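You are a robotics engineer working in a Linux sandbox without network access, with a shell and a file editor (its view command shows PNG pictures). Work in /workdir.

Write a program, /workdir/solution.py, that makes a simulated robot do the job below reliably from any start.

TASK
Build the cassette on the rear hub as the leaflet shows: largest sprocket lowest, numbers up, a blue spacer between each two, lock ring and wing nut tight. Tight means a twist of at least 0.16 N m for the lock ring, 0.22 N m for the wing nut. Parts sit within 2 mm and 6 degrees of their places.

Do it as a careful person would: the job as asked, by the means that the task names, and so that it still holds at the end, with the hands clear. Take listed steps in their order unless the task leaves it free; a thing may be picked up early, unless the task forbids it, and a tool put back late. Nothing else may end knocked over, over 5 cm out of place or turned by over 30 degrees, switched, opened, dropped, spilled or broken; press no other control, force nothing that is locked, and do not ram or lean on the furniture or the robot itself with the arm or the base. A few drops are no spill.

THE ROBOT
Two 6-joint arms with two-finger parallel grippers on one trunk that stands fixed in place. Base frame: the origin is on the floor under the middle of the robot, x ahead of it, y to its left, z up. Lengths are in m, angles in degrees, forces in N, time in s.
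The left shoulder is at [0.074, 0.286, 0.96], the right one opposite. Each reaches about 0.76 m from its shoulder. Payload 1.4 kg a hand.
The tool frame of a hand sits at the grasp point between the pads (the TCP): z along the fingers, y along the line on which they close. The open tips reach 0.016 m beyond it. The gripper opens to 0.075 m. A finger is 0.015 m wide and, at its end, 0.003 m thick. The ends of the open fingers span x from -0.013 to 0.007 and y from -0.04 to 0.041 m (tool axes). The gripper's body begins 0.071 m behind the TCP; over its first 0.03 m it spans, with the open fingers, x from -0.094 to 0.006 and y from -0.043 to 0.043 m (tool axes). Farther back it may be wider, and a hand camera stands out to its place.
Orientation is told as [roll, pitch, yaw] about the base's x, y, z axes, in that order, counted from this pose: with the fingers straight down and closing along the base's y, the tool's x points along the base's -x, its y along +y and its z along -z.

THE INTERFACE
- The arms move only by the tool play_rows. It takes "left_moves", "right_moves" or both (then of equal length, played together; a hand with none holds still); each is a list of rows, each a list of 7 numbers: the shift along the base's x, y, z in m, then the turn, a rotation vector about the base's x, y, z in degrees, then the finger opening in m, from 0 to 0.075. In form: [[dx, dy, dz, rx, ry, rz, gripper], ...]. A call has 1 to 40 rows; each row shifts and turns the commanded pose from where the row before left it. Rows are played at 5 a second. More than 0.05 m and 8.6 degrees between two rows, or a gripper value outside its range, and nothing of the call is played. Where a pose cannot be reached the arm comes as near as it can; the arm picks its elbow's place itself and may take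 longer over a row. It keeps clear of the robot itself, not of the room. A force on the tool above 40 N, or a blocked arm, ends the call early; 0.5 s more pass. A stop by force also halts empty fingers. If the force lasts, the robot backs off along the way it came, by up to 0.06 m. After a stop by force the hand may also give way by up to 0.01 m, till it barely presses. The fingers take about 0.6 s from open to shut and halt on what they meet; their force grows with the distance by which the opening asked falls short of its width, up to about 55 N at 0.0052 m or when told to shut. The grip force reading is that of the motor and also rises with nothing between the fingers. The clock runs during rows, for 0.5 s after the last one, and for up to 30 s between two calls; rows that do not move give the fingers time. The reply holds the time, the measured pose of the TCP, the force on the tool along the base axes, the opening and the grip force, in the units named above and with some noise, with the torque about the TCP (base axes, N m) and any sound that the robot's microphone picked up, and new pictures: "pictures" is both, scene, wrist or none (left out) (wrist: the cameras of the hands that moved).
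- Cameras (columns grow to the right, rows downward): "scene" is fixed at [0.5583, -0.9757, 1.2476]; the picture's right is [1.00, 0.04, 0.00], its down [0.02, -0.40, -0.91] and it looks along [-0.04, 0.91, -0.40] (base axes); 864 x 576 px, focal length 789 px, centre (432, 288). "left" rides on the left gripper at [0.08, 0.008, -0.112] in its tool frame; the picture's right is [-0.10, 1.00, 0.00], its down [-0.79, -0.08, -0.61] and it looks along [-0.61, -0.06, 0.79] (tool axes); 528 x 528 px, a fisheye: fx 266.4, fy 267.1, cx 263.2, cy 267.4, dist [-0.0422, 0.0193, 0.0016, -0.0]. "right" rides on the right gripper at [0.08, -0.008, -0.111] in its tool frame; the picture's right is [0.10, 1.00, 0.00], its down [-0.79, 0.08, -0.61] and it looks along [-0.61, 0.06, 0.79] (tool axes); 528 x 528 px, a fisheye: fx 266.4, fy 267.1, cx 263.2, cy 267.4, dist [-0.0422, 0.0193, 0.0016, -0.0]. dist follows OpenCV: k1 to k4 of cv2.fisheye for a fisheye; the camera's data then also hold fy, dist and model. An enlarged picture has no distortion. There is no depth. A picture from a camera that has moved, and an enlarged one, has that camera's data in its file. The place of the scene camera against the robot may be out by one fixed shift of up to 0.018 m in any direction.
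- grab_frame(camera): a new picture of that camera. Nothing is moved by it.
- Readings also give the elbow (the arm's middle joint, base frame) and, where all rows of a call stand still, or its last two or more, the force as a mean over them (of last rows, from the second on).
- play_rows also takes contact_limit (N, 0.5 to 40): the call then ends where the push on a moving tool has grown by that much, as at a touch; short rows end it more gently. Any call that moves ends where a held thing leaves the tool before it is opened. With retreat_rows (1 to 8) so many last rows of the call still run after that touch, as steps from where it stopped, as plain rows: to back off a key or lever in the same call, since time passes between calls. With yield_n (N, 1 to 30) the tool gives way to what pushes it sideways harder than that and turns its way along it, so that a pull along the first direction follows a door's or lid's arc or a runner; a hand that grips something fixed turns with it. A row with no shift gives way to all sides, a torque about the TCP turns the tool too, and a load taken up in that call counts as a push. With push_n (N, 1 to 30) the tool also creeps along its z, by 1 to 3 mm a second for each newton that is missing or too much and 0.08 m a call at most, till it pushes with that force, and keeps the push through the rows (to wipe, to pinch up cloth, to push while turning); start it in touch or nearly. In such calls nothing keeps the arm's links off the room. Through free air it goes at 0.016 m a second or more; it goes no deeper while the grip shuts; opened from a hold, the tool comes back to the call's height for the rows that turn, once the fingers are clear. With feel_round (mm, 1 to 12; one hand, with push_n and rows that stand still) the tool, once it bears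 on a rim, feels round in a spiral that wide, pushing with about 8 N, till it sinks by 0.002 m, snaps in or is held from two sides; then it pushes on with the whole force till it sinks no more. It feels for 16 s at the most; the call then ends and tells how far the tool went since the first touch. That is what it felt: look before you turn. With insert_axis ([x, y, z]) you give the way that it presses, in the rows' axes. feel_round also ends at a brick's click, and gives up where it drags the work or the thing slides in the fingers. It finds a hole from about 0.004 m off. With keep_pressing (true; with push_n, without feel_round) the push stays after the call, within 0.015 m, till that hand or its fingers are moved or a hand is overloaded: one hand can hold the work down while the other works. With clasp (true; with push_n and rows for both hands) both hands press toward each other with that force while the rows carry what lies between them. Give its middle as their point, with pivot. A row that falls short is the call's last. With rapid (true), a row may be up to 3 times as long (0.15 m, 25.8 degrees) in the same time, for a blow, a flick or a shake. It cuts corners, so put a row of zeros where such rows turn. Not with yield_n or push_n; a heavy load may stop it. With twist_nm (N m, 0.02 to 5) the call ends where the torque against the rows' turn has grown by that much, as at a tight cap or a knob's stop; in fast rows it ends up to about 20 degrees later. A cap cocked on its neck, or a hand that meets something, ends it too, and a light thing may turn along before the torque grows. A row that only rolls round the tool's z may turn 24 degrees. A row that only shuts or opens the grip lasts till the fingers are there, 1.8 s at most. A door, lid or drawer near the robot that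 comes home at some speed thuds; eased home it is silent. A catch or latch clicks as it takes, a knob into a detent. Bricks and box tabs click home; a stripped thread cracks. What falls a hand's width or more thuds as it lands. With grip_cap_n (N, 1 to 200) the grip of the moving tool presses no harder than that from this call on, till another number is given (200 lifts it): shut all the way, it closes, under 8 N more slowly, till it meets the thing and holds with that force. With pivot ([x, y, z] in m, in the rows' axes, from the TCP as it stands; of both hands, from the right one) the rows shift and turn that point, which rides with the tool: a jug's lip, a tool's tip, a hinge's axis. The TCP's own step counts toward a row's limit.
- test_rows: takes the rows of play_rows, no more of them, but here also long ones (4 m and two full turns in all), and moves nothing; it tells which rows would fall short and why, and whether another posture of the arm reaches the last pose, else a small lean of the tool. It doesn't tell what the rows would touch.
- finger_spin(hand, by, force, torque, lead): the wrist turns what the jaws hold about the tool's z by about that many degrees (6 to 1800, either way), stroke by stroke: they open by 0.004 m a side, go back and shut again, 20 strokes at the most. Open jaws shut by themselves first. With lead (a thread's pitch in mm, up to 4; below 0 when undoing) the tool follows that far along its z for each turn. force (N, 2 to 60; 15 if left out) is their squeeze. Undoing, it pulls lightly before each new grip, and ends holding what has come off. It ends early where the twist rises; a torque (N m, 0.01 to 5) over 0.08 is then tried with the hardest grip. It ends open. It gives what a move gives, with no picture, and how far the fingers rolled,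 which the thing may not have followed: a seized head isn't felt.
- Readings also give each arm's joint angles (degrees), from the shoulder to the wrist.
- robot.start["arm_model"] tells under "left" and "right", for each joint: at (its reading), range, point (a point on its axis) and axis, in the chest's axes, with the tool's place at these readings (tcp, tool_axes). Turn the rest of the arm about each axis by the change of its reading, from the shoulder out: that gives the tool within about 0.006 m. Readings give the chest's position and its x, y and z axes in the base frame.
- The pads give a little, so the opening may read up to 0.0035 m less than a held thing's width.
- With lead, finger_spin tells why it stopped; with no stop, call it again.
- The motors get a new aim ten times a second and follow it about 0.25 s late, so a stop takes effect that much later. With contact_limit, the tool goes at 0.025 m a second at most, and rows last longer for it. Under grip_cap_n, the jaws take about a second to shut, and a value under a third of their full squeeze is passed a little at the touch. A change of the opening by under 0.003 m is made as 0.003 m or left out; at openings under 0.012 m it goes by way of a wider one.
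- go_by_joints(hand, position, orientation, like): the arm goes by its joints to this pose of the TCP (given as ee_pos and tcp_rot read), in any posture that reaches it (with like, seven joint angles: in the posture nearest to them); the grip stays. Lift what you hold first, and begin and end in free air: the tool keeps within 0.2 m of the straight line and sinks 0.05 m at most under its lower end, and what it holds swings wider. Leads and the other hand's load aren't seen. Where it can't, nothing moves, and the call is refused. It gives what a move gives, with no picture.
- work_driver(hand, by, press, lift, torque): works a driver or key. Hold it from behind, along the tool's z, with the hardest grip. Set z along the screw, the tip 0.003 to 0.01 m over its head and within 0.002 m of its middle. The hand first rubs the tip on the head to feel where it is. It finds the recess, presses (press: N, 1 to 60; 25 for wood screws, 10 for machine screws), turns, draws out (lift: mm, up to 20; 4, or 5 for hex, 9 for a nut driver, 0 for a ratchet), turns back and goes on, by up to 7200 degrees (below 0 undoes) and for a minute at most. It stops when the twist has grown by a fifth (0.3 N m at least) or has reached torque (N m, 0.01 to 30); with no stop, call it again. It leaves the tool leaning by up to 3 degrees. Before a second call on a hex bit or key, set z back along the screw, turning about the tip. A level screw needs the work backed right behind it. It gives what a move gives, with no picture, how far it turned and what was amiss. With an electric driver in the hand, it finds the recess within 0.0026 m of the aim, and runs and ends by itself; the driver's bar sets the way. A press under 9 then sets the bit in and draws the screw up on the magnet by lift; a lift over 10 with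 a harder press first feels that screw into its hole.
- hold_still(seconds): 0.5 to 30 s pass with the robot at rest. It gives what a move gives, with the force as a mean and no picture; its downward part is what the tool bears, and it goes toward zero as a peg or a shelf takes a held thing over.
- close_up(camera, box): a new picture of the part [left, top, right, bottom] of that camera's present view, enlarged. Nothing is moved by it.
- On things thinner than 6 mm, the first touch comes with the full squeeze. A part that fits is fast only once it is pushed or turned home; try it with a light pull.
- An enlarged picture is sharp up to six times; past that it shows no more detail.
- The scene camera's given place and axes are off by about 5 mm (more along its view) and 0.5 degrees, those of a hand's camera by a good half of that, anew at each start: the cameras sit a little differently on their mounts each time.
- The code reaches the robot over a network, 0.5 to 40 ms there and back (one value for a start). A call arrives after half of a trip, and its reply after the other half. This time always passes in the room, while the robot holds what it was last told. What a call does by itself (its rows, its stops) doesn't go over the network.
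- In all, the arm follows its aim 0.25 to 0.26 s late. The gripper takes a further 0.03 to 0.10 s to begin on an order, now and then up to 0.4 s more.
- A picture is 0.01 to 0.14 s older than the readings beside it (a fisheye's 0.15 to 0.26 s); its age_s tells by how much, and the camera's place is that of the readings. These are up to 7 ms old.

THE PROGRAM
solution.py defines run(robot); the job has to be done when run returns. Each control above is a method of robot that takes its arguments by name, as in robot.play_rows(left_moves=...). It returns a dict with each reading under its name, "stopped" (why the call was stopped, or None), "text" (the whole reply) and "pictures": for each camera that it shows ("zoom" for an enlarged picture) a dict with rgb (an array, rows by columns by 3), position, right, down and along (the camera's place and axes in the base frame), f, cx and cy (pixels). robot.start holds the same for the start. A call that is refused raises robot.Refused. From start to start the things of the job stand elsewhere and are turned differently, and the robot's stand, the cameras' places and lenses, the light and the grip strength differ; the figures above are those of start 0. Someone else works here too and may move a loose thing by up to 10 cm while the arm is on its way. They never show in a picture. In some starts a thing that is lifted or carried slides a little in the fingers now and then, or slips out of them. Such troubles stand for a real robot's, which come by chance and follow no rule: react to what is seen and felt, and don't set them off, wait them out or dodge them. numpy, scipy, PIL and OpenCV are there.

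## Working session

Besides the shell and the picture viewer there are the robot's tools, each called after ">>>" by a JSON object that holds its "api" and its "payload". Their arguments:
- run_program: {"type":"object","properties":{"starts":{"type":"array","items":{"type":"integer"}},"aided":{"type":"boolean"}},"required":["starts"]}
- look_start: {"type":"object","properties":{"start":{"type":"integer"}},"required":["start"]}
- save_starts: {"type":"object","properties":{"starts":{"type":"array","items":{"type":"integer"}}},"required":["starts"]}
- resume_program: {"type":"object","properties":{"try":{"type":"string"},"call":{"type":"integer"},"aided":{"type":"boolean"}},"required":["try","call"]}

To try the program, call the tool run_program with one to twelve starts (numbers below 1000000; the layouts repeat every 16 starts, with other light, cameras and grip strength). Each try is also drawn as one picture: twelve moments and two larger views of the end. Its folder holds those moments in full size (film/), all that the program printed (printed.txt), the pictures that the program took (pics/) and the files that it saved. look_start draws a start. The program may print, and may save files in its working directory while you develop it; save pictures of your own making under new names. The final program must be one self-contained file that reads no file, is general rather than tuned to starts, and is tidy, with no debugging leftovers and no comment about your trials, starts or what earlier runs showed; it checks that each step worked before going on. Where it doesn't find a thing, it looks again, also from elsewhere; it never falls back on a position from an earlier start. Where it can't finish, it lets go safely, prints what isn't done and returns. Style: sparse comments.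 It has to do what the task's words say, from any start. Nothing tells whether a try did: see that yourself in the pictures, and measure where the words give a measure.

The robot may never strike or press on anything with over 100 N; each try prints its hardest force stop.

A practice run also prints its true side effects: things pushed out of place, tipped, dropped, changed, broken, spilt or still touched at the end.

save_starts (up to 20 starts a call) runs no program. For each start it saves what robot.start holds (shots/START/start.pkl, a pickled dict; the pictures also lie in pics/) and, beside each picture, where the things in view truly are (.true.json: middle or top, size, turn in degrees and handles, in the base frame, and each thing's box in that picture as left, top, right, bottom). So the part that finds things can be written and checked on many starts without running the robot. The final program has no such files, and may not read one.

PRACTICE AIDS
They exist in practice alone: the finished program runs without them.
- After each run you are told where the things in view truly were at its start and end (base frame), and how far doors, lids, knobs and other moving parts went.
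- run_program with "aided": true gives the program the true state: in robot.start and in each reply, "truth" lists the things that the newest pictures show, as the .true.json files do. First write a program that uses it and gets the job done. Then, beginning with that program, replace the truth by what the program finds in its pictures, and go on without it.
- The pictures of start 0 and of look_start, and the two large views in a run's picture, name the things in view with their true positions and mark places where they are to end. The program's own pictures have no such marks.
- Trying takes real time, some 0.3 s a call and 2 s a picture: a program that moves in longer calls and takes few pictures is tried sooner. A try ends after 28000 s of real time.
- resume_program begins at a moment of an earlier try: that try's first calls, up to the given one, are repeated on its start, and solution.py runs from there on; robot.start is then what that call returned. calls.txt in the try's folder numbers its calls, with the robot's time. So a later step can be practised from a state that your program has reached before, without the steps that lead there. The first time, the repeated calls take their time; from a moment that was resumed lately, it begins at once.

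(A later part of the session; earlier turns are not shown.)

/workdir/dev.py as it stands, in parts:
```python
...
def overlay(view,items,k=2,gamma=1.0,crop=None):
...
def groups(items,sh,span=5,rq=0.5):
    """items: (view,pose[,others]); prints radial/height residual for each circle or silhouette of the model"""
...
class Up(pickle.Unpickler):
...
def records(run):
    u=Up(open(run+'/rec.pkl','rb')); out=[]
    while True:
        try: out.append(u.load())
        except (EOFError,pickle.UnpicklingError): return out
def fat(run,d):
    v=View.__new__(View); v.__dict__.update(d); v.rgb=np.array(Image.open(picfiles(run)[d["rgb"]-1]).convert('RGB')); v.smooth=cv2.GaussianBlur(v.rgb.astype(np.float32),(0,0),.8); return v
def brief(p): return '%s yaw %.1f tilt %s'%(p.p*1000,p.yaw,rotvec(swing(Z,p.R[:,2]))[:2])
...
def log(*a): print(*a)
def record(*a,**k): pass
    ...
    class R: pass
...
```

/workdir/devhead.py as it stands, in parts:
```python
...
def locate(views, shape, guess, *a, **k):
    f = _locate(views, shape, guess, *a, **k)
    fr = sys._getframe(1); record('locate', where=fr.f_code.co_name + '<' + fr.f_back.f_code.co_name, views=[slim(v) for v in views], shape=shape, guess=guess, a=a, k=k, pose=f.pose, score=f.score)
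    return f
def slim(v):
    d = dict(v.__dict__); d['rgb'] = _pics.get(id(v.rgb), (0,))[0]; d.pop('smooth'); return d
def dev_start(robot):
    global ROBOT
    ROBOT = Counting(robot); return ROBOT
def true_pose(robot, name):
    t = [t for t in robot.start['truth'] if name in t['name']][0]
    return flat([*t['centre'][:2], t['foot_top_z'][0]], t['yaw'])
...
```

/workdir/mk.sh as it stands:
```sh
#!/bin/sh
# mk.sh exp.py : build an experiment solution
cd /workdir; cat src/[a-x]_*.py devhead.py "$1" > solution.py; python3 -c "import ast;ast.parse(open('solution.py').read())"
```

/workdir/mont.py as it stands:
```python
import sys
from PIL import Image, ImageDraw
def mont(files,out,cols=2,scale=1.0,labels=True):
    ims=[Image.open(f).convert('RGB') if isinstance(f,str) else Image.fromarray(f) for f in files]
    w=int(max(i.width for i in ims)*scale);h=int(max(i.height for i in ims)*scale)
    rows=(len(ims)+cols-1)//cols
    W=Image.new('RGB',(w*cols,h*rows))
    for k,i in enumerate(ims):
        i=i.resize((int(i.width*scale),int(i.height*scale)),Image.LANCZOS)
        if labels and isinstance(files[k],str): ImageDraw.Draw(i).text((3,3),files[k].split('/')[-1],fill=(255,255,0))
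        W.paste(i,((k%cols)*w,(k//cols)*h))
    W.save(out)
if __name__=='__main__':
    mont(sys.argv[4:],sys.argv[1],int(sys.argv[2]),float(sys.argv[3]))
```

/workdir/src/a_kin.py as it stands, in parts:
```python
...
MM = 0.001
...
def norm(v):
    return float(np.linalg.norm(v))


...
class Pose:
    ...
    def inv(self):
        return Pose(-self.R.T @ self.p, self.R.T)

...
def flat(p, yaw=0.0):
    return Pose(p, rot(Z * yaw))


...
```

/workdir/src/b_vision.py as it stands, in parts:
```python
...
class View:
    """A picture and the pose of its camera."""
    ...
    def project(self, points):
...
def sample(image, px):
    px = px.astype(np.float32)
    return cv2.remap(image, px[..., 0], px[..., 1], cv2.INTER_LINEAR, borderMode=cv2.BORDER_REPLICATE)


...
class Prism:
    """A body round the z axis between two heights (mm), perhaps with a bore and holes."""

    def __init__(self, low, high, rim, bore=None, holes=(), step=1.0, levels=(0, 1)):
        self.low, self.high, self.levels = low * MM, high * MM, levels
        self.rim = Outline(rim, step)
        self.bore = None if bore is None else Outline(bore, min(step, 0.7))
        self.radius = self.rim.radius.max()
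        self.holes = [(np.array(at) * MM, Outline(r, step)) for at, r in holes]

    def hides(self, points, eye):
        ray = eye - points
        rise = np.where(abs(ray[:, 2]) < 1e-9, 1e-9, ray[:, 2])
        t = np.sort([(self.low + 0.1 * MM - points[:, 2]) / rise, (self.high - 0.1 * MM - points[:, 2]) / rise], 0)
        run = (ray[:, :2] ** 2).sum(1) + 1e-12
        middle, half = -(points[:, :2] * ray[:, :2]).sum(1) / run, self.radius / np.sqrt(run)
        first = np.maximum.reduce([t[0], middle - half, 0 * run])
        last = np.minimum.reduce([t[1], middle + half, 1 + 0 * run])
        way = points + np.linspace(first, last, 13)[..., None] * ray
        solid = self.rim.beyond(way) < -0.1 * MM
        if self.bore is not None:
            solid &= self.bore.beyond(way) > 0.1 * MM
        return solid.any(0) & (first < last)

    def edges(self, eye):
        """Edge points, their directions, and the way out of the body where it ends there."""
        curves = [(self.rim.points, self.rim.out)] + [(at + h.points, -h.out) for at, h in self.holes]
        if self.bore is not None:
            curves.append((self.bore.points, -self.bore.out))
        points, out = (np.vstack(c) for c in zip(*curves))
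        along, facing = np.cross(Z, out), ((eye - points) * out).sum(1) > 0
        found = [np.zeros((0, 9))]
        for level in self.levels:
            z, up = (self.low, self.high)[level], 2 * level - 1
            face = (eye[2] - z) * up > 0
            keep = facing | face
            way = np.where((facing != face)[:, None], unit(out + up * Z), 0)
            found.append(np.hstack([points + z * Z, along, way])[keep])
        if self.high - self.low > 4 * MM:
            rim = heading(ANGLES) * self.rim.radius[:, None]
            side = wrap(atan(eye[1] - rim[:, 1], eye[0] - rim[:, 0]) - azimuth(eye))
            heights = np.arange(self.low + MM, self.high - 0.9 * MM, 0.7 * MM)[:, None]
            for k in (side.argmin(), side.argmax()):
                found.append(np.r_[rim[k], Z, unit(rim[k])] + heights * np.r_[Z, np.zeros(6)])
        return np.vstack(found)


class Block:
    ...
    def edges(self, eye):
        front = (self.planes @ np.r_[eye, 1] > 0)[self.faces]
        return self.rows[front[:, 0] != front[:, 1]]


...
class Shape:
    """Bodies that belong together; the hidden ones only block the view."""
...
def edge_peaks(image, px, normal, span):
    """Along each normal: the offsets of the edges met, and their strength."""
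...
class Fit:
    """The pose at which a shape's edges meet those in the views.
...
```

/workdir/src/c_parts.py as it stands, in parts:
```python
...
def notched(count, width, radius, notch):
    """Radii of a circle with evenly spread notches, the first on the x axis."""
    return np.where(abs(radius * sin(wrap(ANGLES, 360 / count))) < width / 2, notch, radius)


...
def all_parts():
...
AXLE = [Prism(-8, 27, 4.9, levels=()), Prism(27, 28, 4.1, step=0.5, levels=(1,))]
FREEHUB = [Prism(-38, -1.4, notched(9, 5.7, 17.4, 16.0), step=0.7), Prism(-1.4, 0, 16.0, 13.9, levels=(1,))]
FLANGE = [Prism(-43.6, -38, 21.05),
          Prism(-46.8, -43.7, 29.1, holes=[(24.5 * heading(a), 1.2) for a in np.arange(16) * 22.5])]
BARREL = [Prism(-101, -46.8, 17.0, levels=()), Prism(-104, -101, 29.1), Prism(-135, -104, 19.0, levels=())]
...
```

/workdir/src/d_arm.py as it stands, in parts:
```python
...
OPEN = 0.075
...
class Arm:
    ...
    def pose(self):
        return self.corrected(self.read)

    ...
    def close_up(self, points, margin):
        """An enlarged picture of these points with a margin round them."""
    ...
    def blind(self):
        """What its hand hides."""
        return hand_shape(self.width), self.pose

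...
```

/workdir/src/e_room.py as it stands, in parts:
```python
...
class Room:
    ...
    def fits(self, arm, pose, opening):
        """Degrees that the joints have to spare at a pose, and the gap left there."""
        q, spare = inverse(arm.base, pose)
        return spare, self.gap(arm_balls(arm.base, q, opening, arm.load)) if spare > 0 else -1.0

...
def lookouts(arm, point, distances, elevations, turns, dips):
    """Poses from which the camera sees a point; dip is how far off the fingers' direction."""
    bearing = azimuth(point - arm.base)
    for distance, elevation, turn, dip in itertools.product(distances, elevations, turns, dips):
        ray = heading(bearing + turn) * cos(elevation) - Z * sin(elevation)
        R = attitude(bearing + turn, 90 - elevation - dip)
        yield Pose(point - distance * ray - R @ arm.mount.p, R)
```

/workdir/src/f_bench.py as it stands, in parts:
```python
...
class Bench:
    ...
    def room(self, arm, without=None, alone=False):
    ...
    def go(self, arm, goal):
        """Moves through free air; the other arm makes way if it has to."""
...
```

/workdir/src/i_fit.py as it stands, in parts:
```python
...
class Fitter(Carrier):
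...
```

View /tmp/m.png

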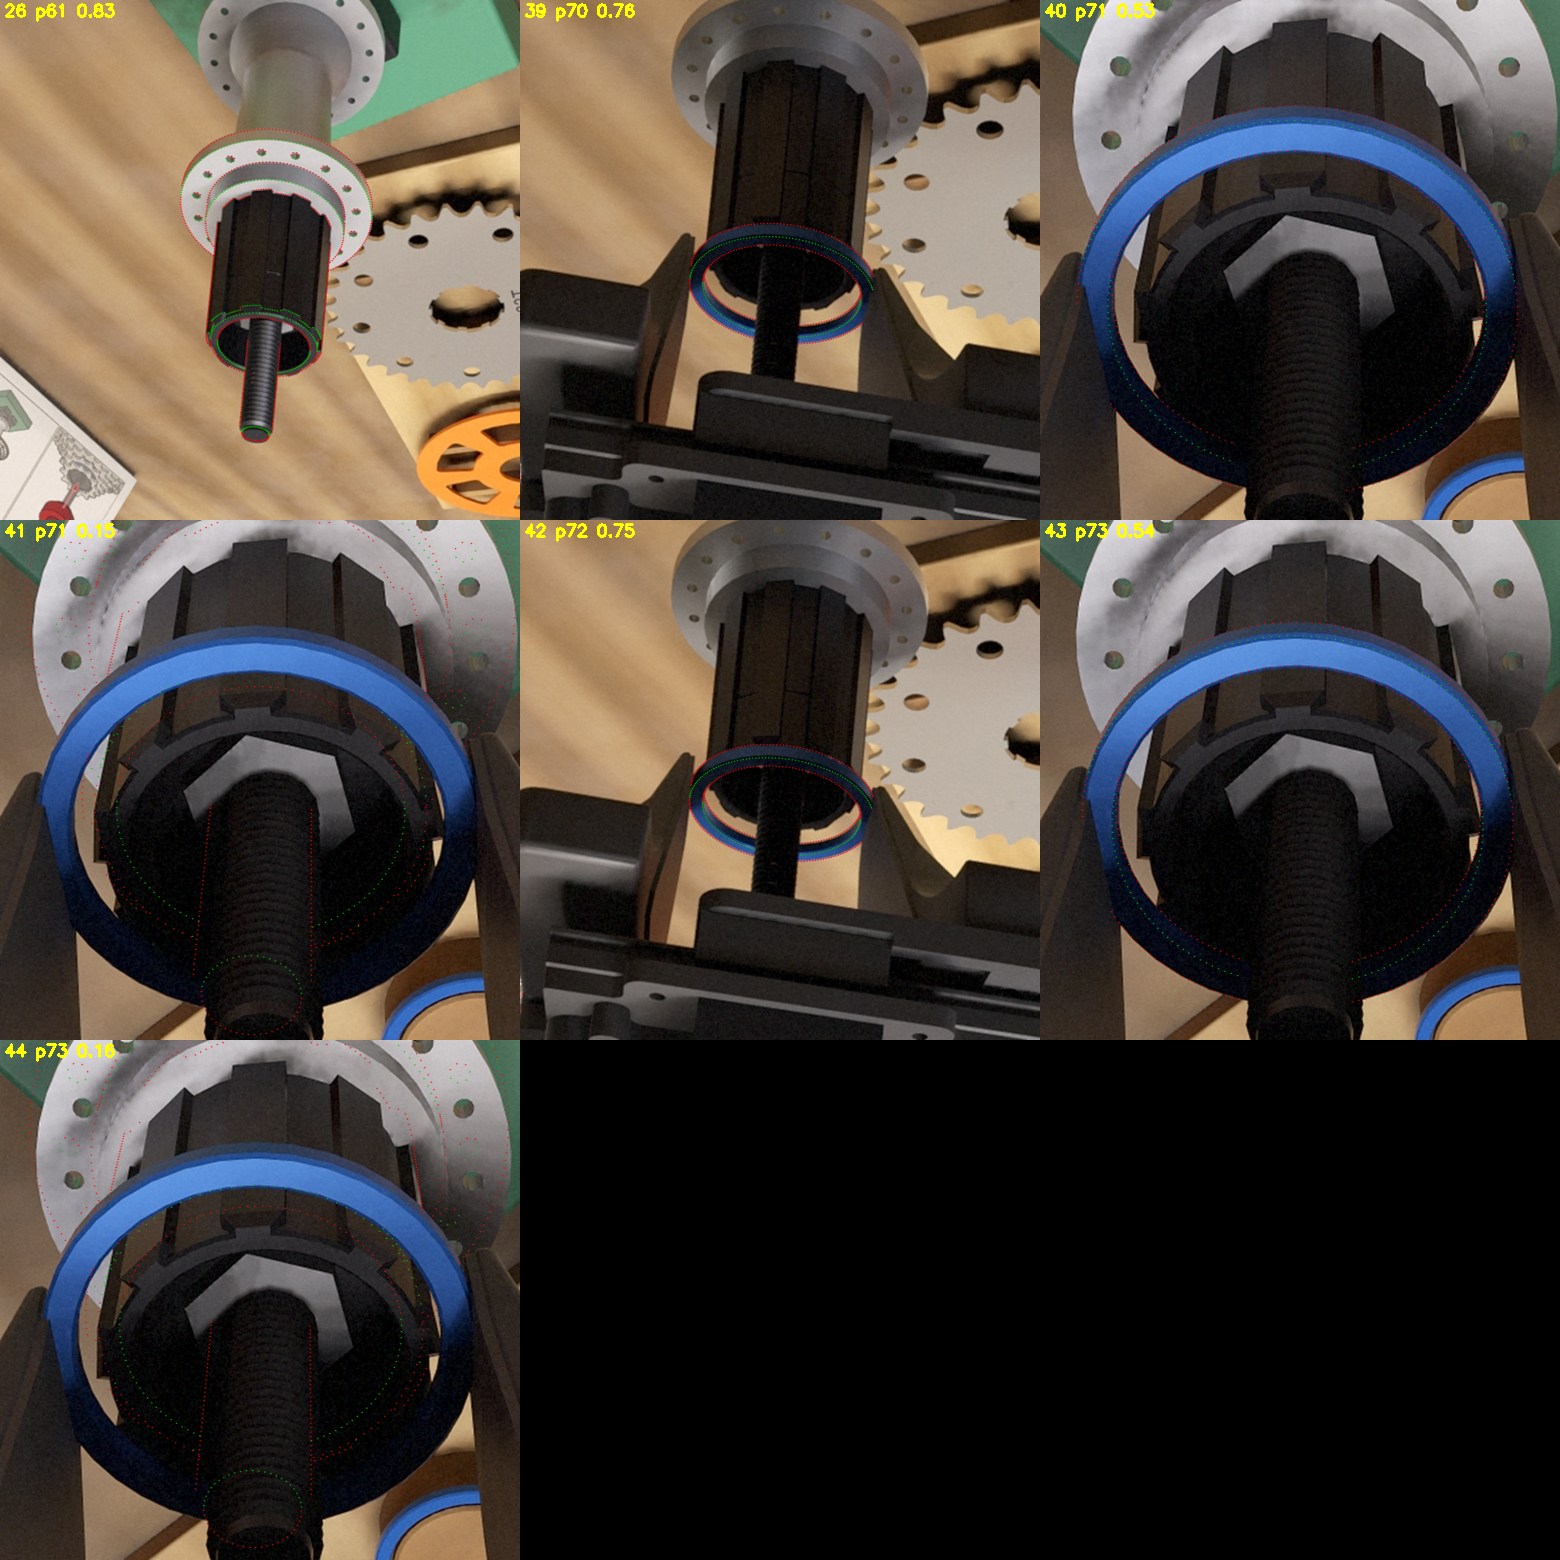

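```bash
cd /workdir && cat > /tmp/f.py <<'E'
from dev import *
run='runs/018_start7'; R=[r for r in records(run) if r['tag']=='locate']
S=Shape([*AXLE,*FREEHUB,*FLANGE],BARREL); ims=[]; items=[]
for k in range(26,46):
    r=R[k]
    if r['where'] in('under',) :
        v=fat(run,r['views'][0]); o=r['k']['others']
        f=locate([v],S,[r['pose']],.008,(2,2,2),o,tries=5); print(k,'%.2f sw %.2f'%(f.score,f.swell),brief(f.pose.inv@o[1][1]))
        if k in (29,44): ims.append(overlay(v,[(S,f.pose,o),(o[1][0],o[1][1],[o[0],(S,f.pose)])],1.5,.5))
        items.append((v,f.pose,o))
    if r['where'].startswith('sight'):
        v=fat(run,r['views'][0]); o=[(r['shape'],r['pose'])]
        f=Fit([v],S,R[26]['pose'],[.005]*3+[2,2,2],o); g=Fit([v],r['shape'],r['pose'],[.005]*3+[2,2,.01],[(S,f.pose)])
        print(k,'  eye hub %.2f sw %.2f'%(f.score,f.swell),brief(R[26]['pose'].inv@f.pose),'ring sw %.2f'%g.swell, 'dist %.0f'%(1000*norm(v.pose.p-f.pose.p)),'f',v.focal)
        if k==42: ims.append(overlay(v,[(S,f.pose,o),(r['shape'],g.pose,[(S,f.pose)])],1.5,.5))
groups(items,S)
mont(ims,'/tmp/m.png',2,1)
E
python3 - < /tmp/f.py
```

```text
27   eye hub 0.61 sw -0.34 [ 3.01 -2.34  2.52] yaw 0.0 tilt [-0.74 -1.05] ring sw -0.69 dist 333 f [1504.4 1504.4]
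29 0.73 sw -0.27 [-0.16 -0.73 43.77] yaw -99.2 tilt [ 0.82 -1.1 ]
30   eye hub 0.76 sw 0.28 [ 0.21 -0.21  0.51] yaw 0.1 tilt [-0.33 -0.37] ring sw -0.58 dist 337 f [1403.2 1403.2]
32 0.56 sw -0.04 [-2.11  1.42  1.56] yaw -99.7 tilt [ 0.31 -0.14]
33   eye hub 0.73 sw 0.19 [ 0.3  -0.28  0.57] yaw 0.0 tilt [-0.25 -0.31] ring sw -0.60 dist 337 f [1412.5 1412.5]
35 0.56 sw 0.06 [-2.61  1.64  5.34] yaw -99.8 tilt [ 0.08 -0.47]
36   eye hub 0.78 sw 0.19 [ 0.35 -0.28  0.64] yaw 0.0 tilt [-0.31 -0.39] ring sw -0.56 dist 337 f [1406.9 1406.9]
38 0.39 sw 0.06 [-1.72  2.19  2.57] yaw -99.8 tilt [1.41 0.83]
39   eye hub 0.77 sw 0.26 [ 0.22 -0.21  0.42] yaw 0.0 tilt [-0.33 -0.38] ring sw -0.56 dist 337 f [1403.2 1403.2]
41 0.56 sw -0.02 [-3.83  2.42  1.48] yaw -99.9 tilt [ 0.53 -0.09]
42   eye hub 0.78 sw 0.17 [ 0.42 -0.32  0.59] yaw 0.0 tilt [-0.31 -0.36] ring sw -0.59 dist 337 f [1403.2 1403.2]
44 0.56 sw -0.01 [-3.85  2.45  1.14] yaw -99.8 tilt [-0.29 -1.04]
45   eye hub 0.79 sw 0.24 [ 0.26 -0.19  0.45] yaw 0.0 tilt [-0.33 -0.4 ] ring sw -0.53 dist 337 f [1406.9 1406.9]
(np.float64(-46.8), 29.0) n 76 seen 0.76 dr -0.11 dz 0.46
(np.float64(-43.7), 23.5) n 76 seen 0.91 dr 0.04 dz -0.02
(np.float64(-43.7), 24.0) n 39 seen 0.87 dr -0.01 dz 0.05
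(np.float64(-43.7), 24.5) n 37 seen 0.84 dr 0.14 dz 0.03
(np.float64(-43.7), 25.0) n 36 seen 0.89 dr 0.16 dz 0.02
(np.float64(-43.7), 25.5) n 69 seen 0.88 dr 0.11 dz -0.01
(np.float64(-43.7), 29.0) n 419 seen 0.88 dr -0.00 dz -0.11
(np.float64(-43.6), 21.0) n 183 seen 0.92 dr 0.02 dz 0.10
(np.float64(-38.0), 16.0) n 110 seen 0.86 dr 0.04 dz 0.09
(np.float64(-38.0), 17.5) n 184 seen 0.85 dr -0.09 dz -0.02
(np.float64(-38.0), 21.0) n 368 seen 0.66 dr -0.02 dz 0.03
(np.float64(-1.4), 16.0) n 149 seen 0.40 dr -0.07 dz 1.30
(np.float64(-1.4), 16.5) n 43 seen 0.51 dr 0.10 dz 0.14
(np.float64(-1.4), 17.0) n 36 seen 0.50 dr -0.18 dz 0.03
(np.float64(-1.4), 17.5) n 283 seen 0.51 dr -0.09 dz 0.26
(np.float64(0.0), 14.0) n 631 seen 0.44 dr 0.22 dz 0.46
(np.float64(0.0), 16.0) n 474 seen 0.35 dr -0.05 dz -0.01
(np.float64(28.0), 4.0) n 204 seen 0.32 dr 0.02 dz -0.21
(999, 5.0) n 424 seen 0.08 dr 0.07 dz 0.00
(999, 17.5) n 361 seen 0.83 dr 0.06 dz 0.00
(999, 21.0) n 72 seen 0.47 dr -0.03 dz 0.00
```

```bash
cd /workdir && cat >> dev.py <<'E'
def rehome(v,hub):
    w=View.__new__(View); w.__dict__.update(v.__dict__); w.pose=hub.inv@v.pose; return w
def polarity(items,sh,span=3):
    """residual (px) against the brightness step along the normal"""
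    M=[]
    for it in items:
        v,pose=it[:2]; P,px,n,o=sh.edges(v,pose,it[2] if len(it)>2 else ())
        off,st=edge_peaks(v.smooth,px,n,span); b=(st/(1+(off/2)**2)**2).argmax(1); r=np.arange(len(P)); m=off[r,b]; s=st[r,b]
        a,c=[sample(v.smooth,(px+(m+d)[:,None]*n)[None])[0].mean(1) for d in (-2.5,2.5)]
        M.append(np.c_[m,a,c,o][(s>.6)&(abs(m)<2)])
    M=np.vstack(M); d=np.log((M[:,2]+5)/(M[:,1]+5))
    for lo,hi in ((-9,-1.2),(-1.2,-.6),(-.6,-.2),(.2,.6),(.6,1.2),(1.2,9)):
        k=(d>lo)&(d<hi)&(M[:,3]>0)
        if k.sum()>20: print('  outside/inside log ratio',lo,hi,'n',k.sum(),'median %.2f'%np.median(M[k,0]))
E
cat > /tmp/f.py <<'E'
from dev import *
run='runs/018_start7'; R=[r for r in records(run) if r['tag']=='locate']
S=Shape([*AXLE,*FREEHUB,*FLANGE],BARREL); ims=[]; A=[];B=[];H=[]
sp=all_parts()[2].shape
for k in range(26,len(R)-2):
    if not R[k]['where'].startswith('sight'): continue
    e,u=R[k],R[k+2]; v=fat(run,e['views'][0]); w=fat(run,u['views'][0]); o=u['k']['others']
    h1=Fit([v],S,R[26]['pose'],[.005]*3+[2,2,2],[(e['shape'],e['pose'])]); h2=locate([w],S,[u['pose']],.008,(2,2,2),o,tries=5)
    if min(h1.score,h2.score)<.5: continue
    H.append((w,h2.pose,o))
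    v,w=rehome(v,h1.pose),rehome(w,h2.pose); g=h2.pose.inv@o[1][1]; oth=[(S,Pose()),(o[0][0],h2.pose.inv@o[0][1])]
    f=Fit([v,w],sp,g,[.005]*3+[2,2,.01],oth); print(k,'%.2f sw %.2f'%(f.score,f.swell),brief(f.pose))
    A.append((v,f.pose,oth)); B.append((w,f.pose,oth))
print('eye'); groups(A,sp,rq=.05); polarity(A,sp); print('own'); groups(B,sp,8,rq=.05); polarity(B,sp); print('hub'); polarity(H,S)
v,p,o=B[-1]; ims=[overlay(v,[(sp,p,o),(S,Pose(),[(sp,p),o[1]])],2.6,.45)]
mont(ims,'/tmp/m.png',1,1)
E
python3 - < /tmp/f.py
```

```text
27 0.52 sw -0.31 [ 0.2  -1.07 43.11] yaw -99.2 tilt [ 0.78 -0.98]
30 0.48 sw -0.26 [-2.26  1.55  1.87] yaw -99.7 tilt [0.65 0.27]
33 0.49 sw -0.36 [-2.78  1.79  5.71] yaw -99.8 tilt [ 0.44 -0.01]
39 0.44 sw -0.08 [-3.95  2.53  1.75] yaw -99.9 tilt [0.85 0.32]
42 0.46 sw -0.08 [-4.    2.61  1.51] yaw -99.8 tilt [ 0.01 -0.57]
45 0.48 sw -0.23 [-2.76  2.7   3.09] yaw -99.6 tilt [ 0.87 -0.36]
48 0.47 sw -0.18 [-2.9   2.26  3.75] yaw -99.9 tilt [0.89 0.02]
51 0.46 sw 0.00 [-2.52  3.11  1.87] yaw -99.9 tilt [ 1.31 -0.19]
54 0.47 sw -0.10 [-3.38  2.49  3.76] yaw -100.1 tilt [0.89 0.  ]
57 0.45 sw 0.05 [-3.04  3.2   1.89] yaw -100.2 tilt [ 1.35 -0.18]
eye
(np.float64(0.0), 17.650000000000002) n 626 seen 0.91 dr 0.11 dz 0.08
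(np.float64(0.0), 20.5) n 820 seen 0.72 dr 0.39 dz 0.24
(np.float64(3.0), 17.650000000000002) n 1436 seen 0.22 dr 0.40 dz -0.74
(np.float64(3.0), 20.5) n 1436 seen 0.15 dr 0.18 dz -0.15
  outside/inside log ratio -9 -1.2 n 249 median -0.56
  outside/inside log ratio -1.2 -0.6 n 125 median -0.67
  outside/inside log ratio -0.6 -0.2 n 60 median -0.92
  outside/inside log ratio 0.2 0.6 n 93 median -0.34
  outside/inside log ratio 0.6 1.2 n 450 median 0.27
  outside/inside log ratio 1.2 9 n 162 median 0.45
own
(np.float64(0.0), 17.650000000000002) n 763 seen 0.52 dr -0.04 dz 0.19
(np.float64(0.0), 20.5) n 759 seen 0.60 dr -0.04 dz -0.12
(np.float64(3.0), 17.650000000000002) n 1432 seen 0.45 dr -0.07 dz -0.32
(np.float64(3.0), 20.5) n 1520 seen 0.51 dr -0.05 dz 0.07
  outside/inside log ratio -9 -1.2 n 179 median -0.50
  outside/inside log ratio -1.2 -0.6 n 517 median -0.08
  outside/inside log ratio -0.6 -0.2 n 273 median 0.06
  outside/inside log ratio 0.2 0.6 n 111 median 0.04
  outside/inside log ratio 0.6 1.2 n 223 median -0.07
  outside/inside log ratio 1.2 9 n 820 median -0.07
hub
  outside/inside log ratio -9 -1.2 n 274 median -0.02
  outside/inside log ratio -1.2 -0.6 n 904 median -0.12
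  outside/inside log ratio -0.6 -0.2 n 249 median -0.15
  outside/inside log ratio 0.2 0.6 n 149 median -0.14
  outside/inside log ratio 0.6 1.2 n 351 median -0.09
  outside/inside log ratio 1.2 9 n 1006 median -0.01
```

View /tmp/m.png

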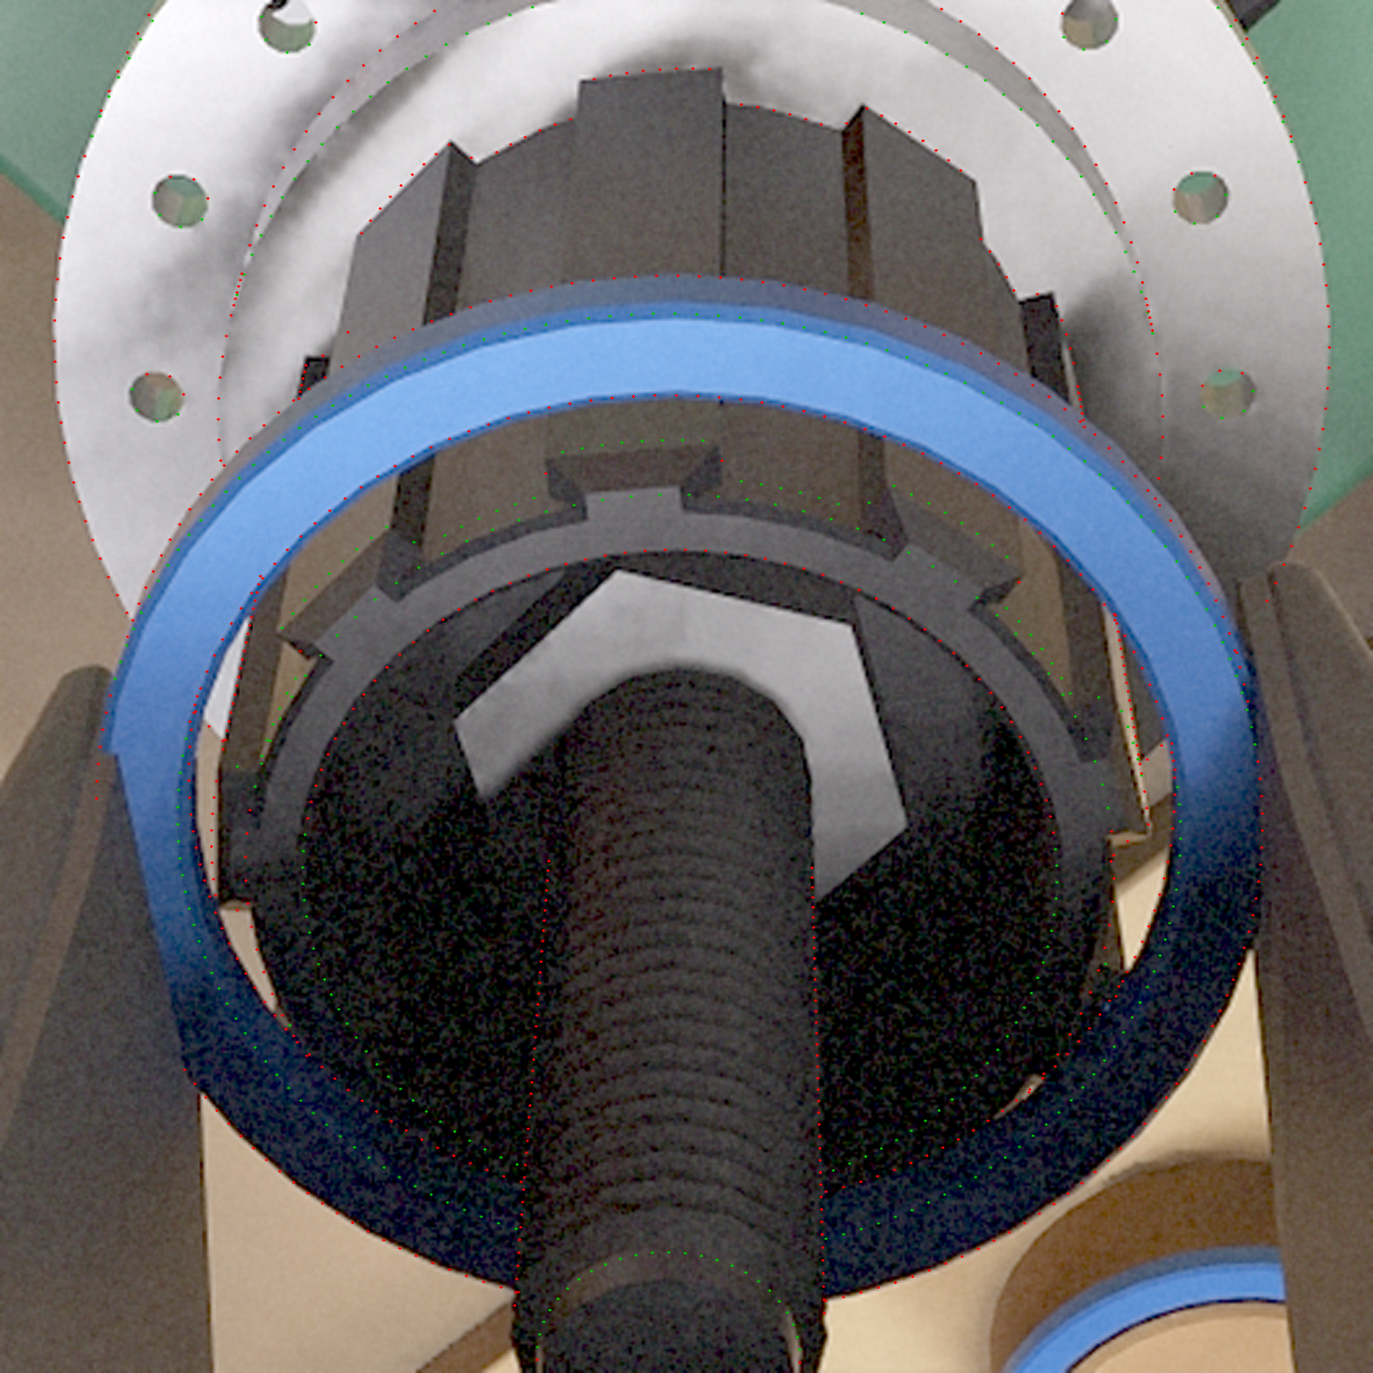

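```bash
cd /workdir && cat > exp/e8.py <<'E'
def run(robot):
    robot=dev_start(robot); b=Fitter(robot)
    for p in b.parts: p.pose=flat([2,2,0])
    b.hub=flat([*true_pose(robot,'hub').p[:2],.89],-90)
    for name,el,turn in (('left',55,0),('left',35,10),('left',15,0),('right',0,0),('right',8,15),('right',25,0)):
        a=b.arms[name]
        for pose in lookouts(a,b.hub.p,(.18,.2,.23),[el],[turn],(35,25,12,0)):
            sp,gap=b.room(a,alone=True).fits(a,pose,OPEN)
            if sp>4 and gap>.012: break
        else: log('none',name,el); continue
        b.go(a,pose)
        v=a.close_up(b.hub@np.array([[0,0,.028],[0,0,-.045]]),.02)
        f=locate([v],Shape([*AXLE,*FREEHUB,*FLANGE],BARREL),[b.hub],.02,(2,2,2),[a.blind()]); log(name,el,f.score,brief(f.pose),norm(v.pose.p-f.pose.p))
        for z in (-.002,.022):
            v=a.close_up(f.pose@(Z*z),.019); record('cal',view=slim(v),pose=f.pose,blind=a.blind(),el=el)
E
./mk.sh exp/e8.py
```

```text
(no output)
```

>>> {"api": "run_program", "payload": {"starts": [9], "aided": true}}

```text
start 9: the program ran to its end; ended at 26 s after 35 calls; force stops 0; side effects: none; picture: runs/019_start9/film.png
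truly, at the start (base frame, m): rear hub middle [0.49, 0.1, 0.829], turned -90.0 degrees; spoke guard middle [0.562, 0.437, 0.762], turned -96.0 degrees; thirty-two tooth sprocket middle [0.547, 0.278, 0.762], turned -96.0 degrees; spacer middle [0.499, -0.112, 0.764], turned -87.0 degrees; twenty-eight tooth sprocket middle [0.405, 0.458, 0.762], turned -96.0 degrees; spacer middle [0.503, -0.192, 0.764], turned -87.0 degrees; twenty-four tooth sprocket middle [0.381, 0.294, 0.762], turned -96.0 degrees; spacer middle [0.395, -0.032, 0.764], turned -87.0 degrees; twenty-one tooth sprocket middle [0.579, -0.034, 0.762], turned -87.0 degrees; spacer middle [0.423, -0.101, 0.764], turned -87.0 degrees; eighteen tooth sprocket middle [0.593, -0.264, 0.762], turned -87.0 degrees; spacer middle [0.435, -0.17, 0.764], turned -87.0 degrees; sixteen tooth sprocket middle [0.591, -0.152, 0.762], turned -87.0 degrees; spacer middle [0.425, -0.241, 0.764], turned -87.0 degrees; fourteen tooth sprocket middle [0.472, -0.03, 0.762], turned -87.0 degrees; spacer middle [0.351, -0.089, 0.764], turned -87.0 degrees
truly, at the end (base frame, m): rear hub middle [0.49, 0.1, 0.829], turned -90.0 degrees; spoke guard middle [0.562, 0.437, 0.762], turned -96.0 degrees; thirty-two tooth sprocket middle [0.547, 0.278, 0.762], turned -96.0 degrees; spacer middle [0.499, -0.112, 0.764], turned -87.0 degrees; twenty-eight tooth sprocket middle [0.405, 0.458, 0.762], turned -96.0 degrees; spacer middle [0.503, -0.192, 0.764], turned -87.0 degrees; twenty-four tooth sprocket middle [0.381, 0.294, 0.762], turned -96.0 degrees; spacer middle [0.395, -0.032, 0.764], turned -87.0 degrees; twenty-one tooth sprocket middle [0.579, -0.034, 0.762], turned -87.0 degrees; spacer middle [0.423, -0.101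, 0.764], turned -87.0 degrees; eighteen tooth sprocket middle [0.593, -0.264, 0.762], turned -87.0 degrees; spacer middle [0.435, -0.17, 0.764], turned -87.0 degrees; sixteen tooth sprocket middle [0.591, -0.152, 0.762], turned -87.0 degrees; spacer middle [0.425, -0.241, 0.764], turned -87.0 degrees; fourteen tooth sprocket middle [0.472, -0.03, 0.762], turned -87.0 degrees; spacer middle [0.351, -0.089, 0.764], turned -87.0 degrees
```

```bash
cd /workdir && cat runs/019_start9/log.txt && cat > /tmp/f.py <<'E'
from dev import *
run='runs/019_start9'; R=[r for r in records(run) if r['tag']=='cal']
S=Shape([*AXLE,*FREEHUB,*FLANGE],BARREL); ims=[]
for r in R[::2]:
    if r['el'] in (0,8,15,35): ims.append(overlay(fat(run,r['view']),[(S,r['pose'],[r['blind']])],1.5,.5))
mont(ims,'/tmp/m.png',2,1)
E
python3 - < /tmp/f.py
```

```text
[p1 3.5s] left 55 0.738785405908088 [490.96  93.91 892.16] yaw -88.7 tilt [-2.43 -1.94] 0.18247607845756508
[p4 7.0s] left 35 0.7842749309410728 [489.21  94.84 893.55] yaw -88.7 tilt [-2.41 -2.22] 0.17972843657457616
[p7 10.5s] left 15 0.7104065472022314 [490.06  96.27 896.54] yaw -89.0 tilt [-2.7  -1.91] 0.1808143455364035
[p10 19.8s] right 0 0.6136509872840252 [491.06 106.8  899.03] yaw -89.2 tilt [-0.37 -2.31] 0.1883750759632387
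[p13 22.3s] right 8 0.6127955912747456 [494.1  106.03 897.71] yaw -89.4 tilt [-0.02 -2.69] 0.18738375022264211
[p16 25.9s] right 25 0.6869608348649358 [491.85 107.06 895.96] yaw -88.3 tilt [ 0.07 -2.17] 0.18447109877834555
```

View /tmp/m.png

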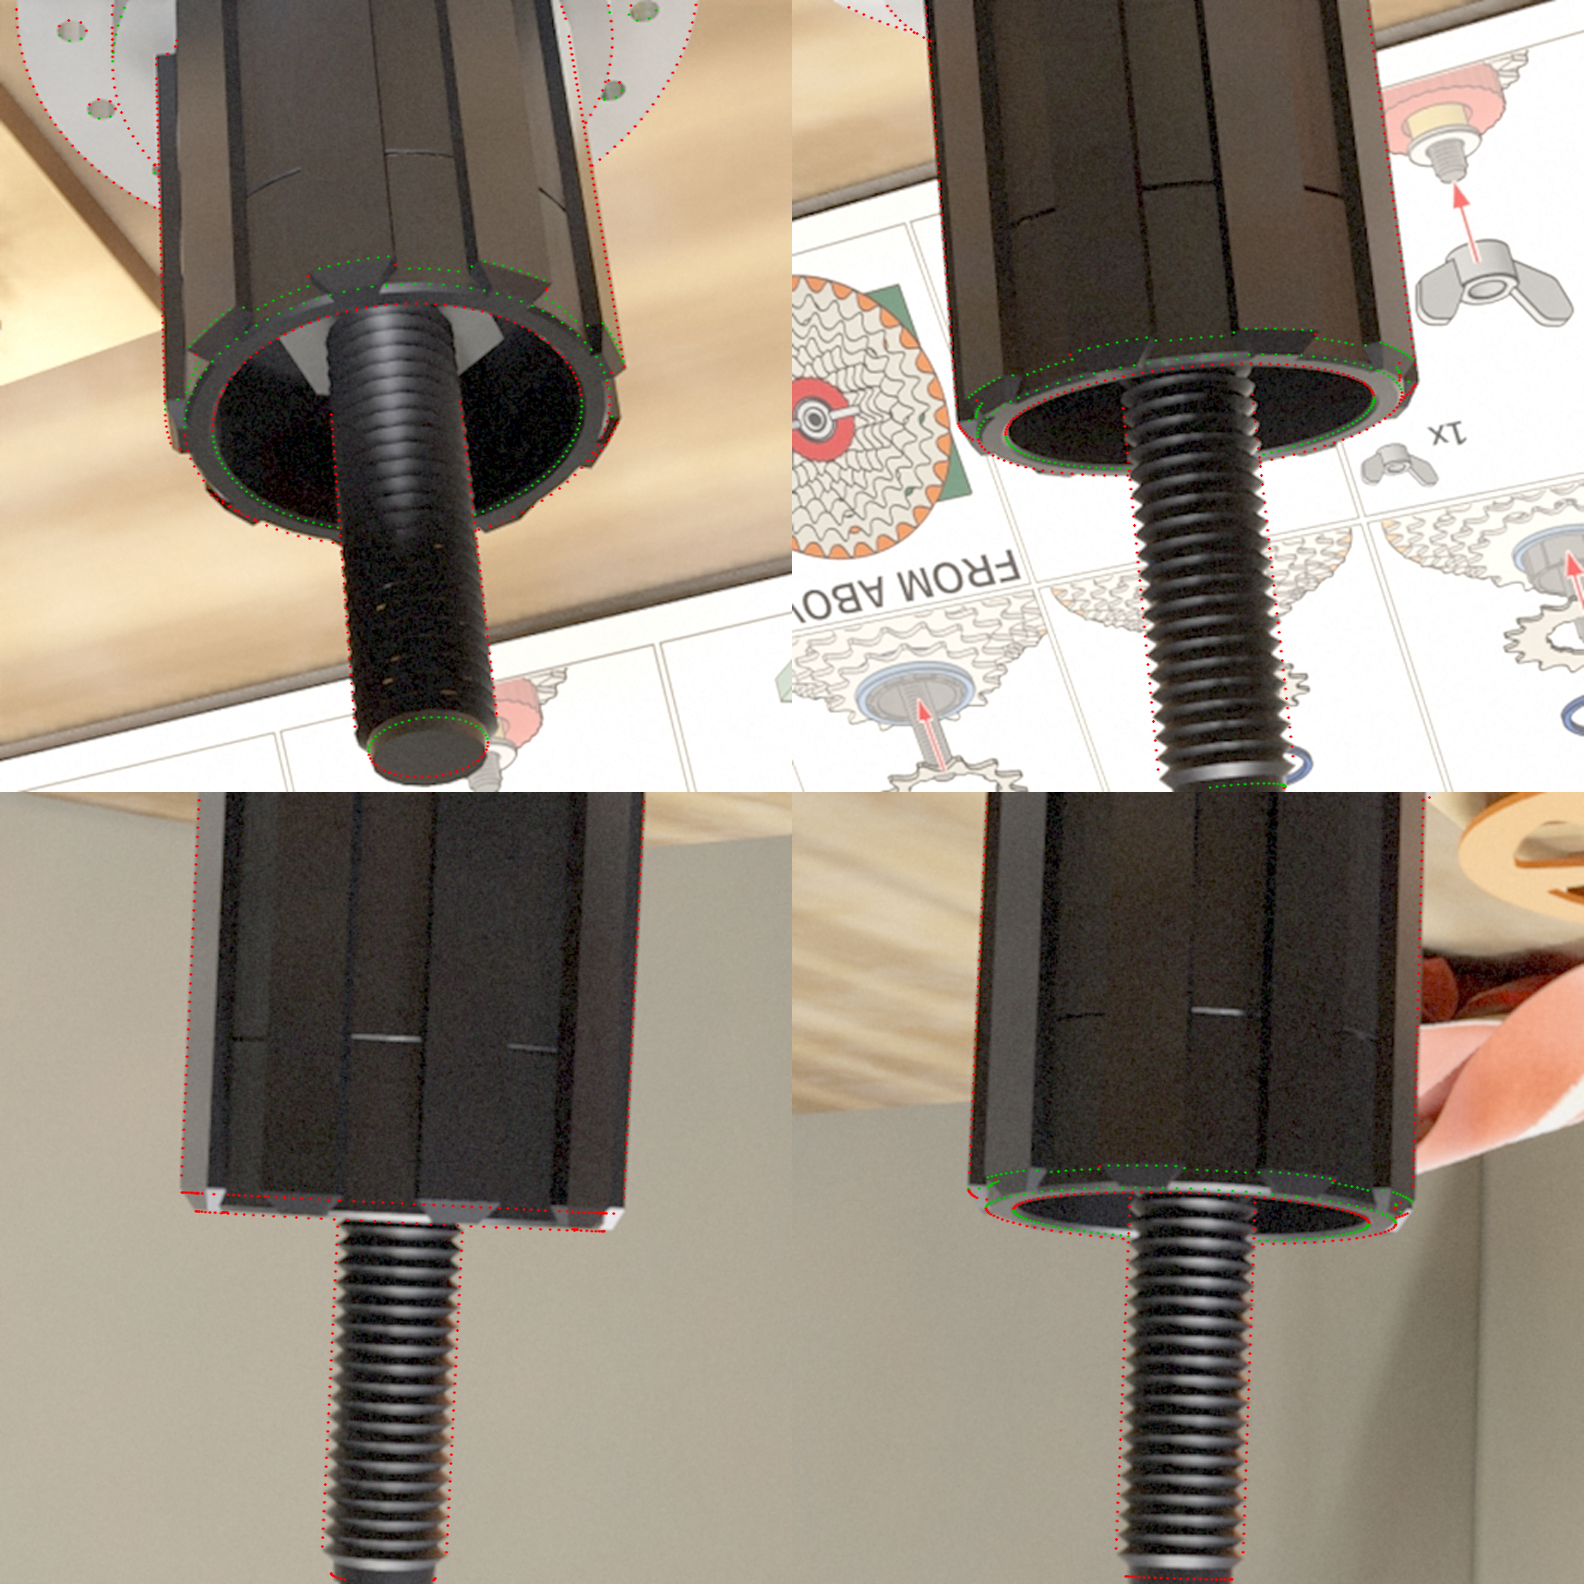

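```bash
cd /workdir && python3 - <<'E'
s=open('src/b_vision.py').read()
s=s.replace('''    """A body round the z axis between two heights (mm), perhaps with a bore and holes."""

    def __init__(self, low, high, rim, bore=None, holes=(), step=1.0, levels=(0, 1)):
        self.low, self.high, self.levels = low * MM, high * MM, levels''','''    """A body round the z axis between two heights (mm), perhaps with a bore, holes and bevelled edges."""

    def __init__(self, low, high, rim, bore=None, holes=(), step=1.0, levels=(0, 1), bevel=0.0):
        self.low, self.high, self.levels, self.bevel = low * MM, high * MM, levels, bevel * MM''')
s=s.replace('''            found.append(np.hstack([points + z * Z, along, way])[keep])''','''            on_wall = (facing != face) & ((((eye - points - z * Z) * way).sum(1) > 0) == face)
            inset = np.where(on_wall[:, None], up * Z, out) * self.bevel
            found.append(np.hstack([points + z * Z - inset, along, way])[keep])''')
s=s.replace('''        t = np.sort([(self.low + 0.1 * MM - points[:, 2]) / rise, (self.high - 0.1 * MM - points[:, 2]) / rise], 0)''','''        skin = 0.1 * MM + self.bevel
        t = np.sort([(self.low + skin - points[:, 2]) / rise, (self.high - skin - points[:, 2]) / rise], 0)''')
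open('src/b_vision.py','w').write(s)
E
cat > /tmp/f.py <<'E'
from dev import *
run='runs/019_start9'; R=[r for r in records(run) if r['tag']=='cal']; Lr=[r for r in records(run) if r['tag']=='locate']
AX=[Prism(-8, 27, 4.9, levels=()), Prism(26, 29, 5, step=0.5, levels=(1,),bevel=1)]
FH=[Prism(-38, -1.4, notched(9, 5.7, 17.4, 16.0), step=0.7), Prism(-1.4, 0, 16.0, 13.6, levels=(1,),bevel=.35)]
S=Shape([*AX,*FH,*FLANGE],BARREL); S0=Shape([AX[0],*FH,*FLANGE],BARREL); ims=[]; items=[]
for k,l in enumerate(Lr):
    vs=[fat(run,l['views'][0]),fat(run,R[2*k]['view']),fat(run,R[2*k+1]['view'])]; o=[R[2*k]['blind']]
    f=Fit(vs,S0,l['pose'],[.005]*3+[2]*3,o); print(R[2*k]['el'],'%.2f %.2f'%(f.score,f.swell),brief(l['pose'].inv@f.pose))
    items+=[(v,f.pose,o) for v in vs]
    if k in (0,1,3,4): 
        im=overlay(vs[2],[(S,f.pose,o)],3,.5); c=(vs[2].project(f.pose@(Z*.026))*3).astype(int); ims.append(im[c[1]-200:c[1]+200,c[0]-200:c[0]+200])
groups(items,S,8,.1)
mont(ims,'/tmp/m.png',4,1)
E
python3 - < /tmp/f.py
```

```text
55 0.68 0.46 [-0.05 -0.1  -0.05] yaw -0.1 tilt [ 0.19 -0.08]
35 0.73 -0.07 [-0.12 -0.3   0.33] yaw 0.1 tilt [0.01 0.04]
15 0.64 -0.04 [-0.56 -1.05  0.53] yaw 0.6 tilt [ 0.08 -0.1 ]
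0 0.56 -0.02 [ 0.16 -0.26 -0.04] yaw 2.5 tilt [0.3  0.24]
8 0.56 0.11 [ 0.25 -0.19  0.06] yaw -0.5 tilt [0.07 0.02]
25 0.64 -0.32 [ 0.62 -0.76  0.56] yaw 0.8 tilt [ 0.1  -0.03]
(np.float64(-46.8), 29.1) n 471 seen 0.86 dr -0.02 dz -0.16
(np.float64(-43.7), 29.1) n 1009 seen 0.91 dr -0.08 dz 0.15
(np.float64(-43.6), 21.0) n 367 seen 0.92 dr 0.03 dz 0.18
(np.float64(-38.0), 16.0) n 127 seen 0.87 dr 0.04 dz 0.09
(np.float64(-38.0), 17.400000000000002) n 220 seen 0.89 dr -0.03 dz 0.10
(np.float64(-38.0), 21.0) n 634 seen 0.76 dr -0.04 dz -0.04
(np.float64(-1.4), 16.0) n 618 seen 0.35 dr -0.15 dz 0.95
(np.float64(-1.4), 17.400000000000002) n 1005 seen 0.44 dr -0.14 dz -0.16
(np.float64(0.0), 13.9) n 1368 seen 0.67 dr 0.10 dz 0.02
(np.float64(0.0), 15.600000000000001) n 954 seen 0.43 dr -0.17 dz -0.02
(np.float64(0.0), 15.700000000000001) n 237 seen 0.51 dr -0.18 dz -0.02
(np.float64(29.0), 4.0) n 604 seen 0.54 dr -0.18 dz -0.54
(999, 4.9) n 1362 seen 0.36 dr 0.04 dz 0.00
(999, 5.0) n 157 seen 0.33 dr -0.41 dz 0.18
(999, 13.600000000000001) n 387 seen 0.69 dr 0.11 dz 0.05
(999, 16.0) n 291 seen 0.52 dr 0.04 dz -0.11
(999, 17.400000000000002) n 1330 seen 0.93 dr 0.04 dz -0.00
```

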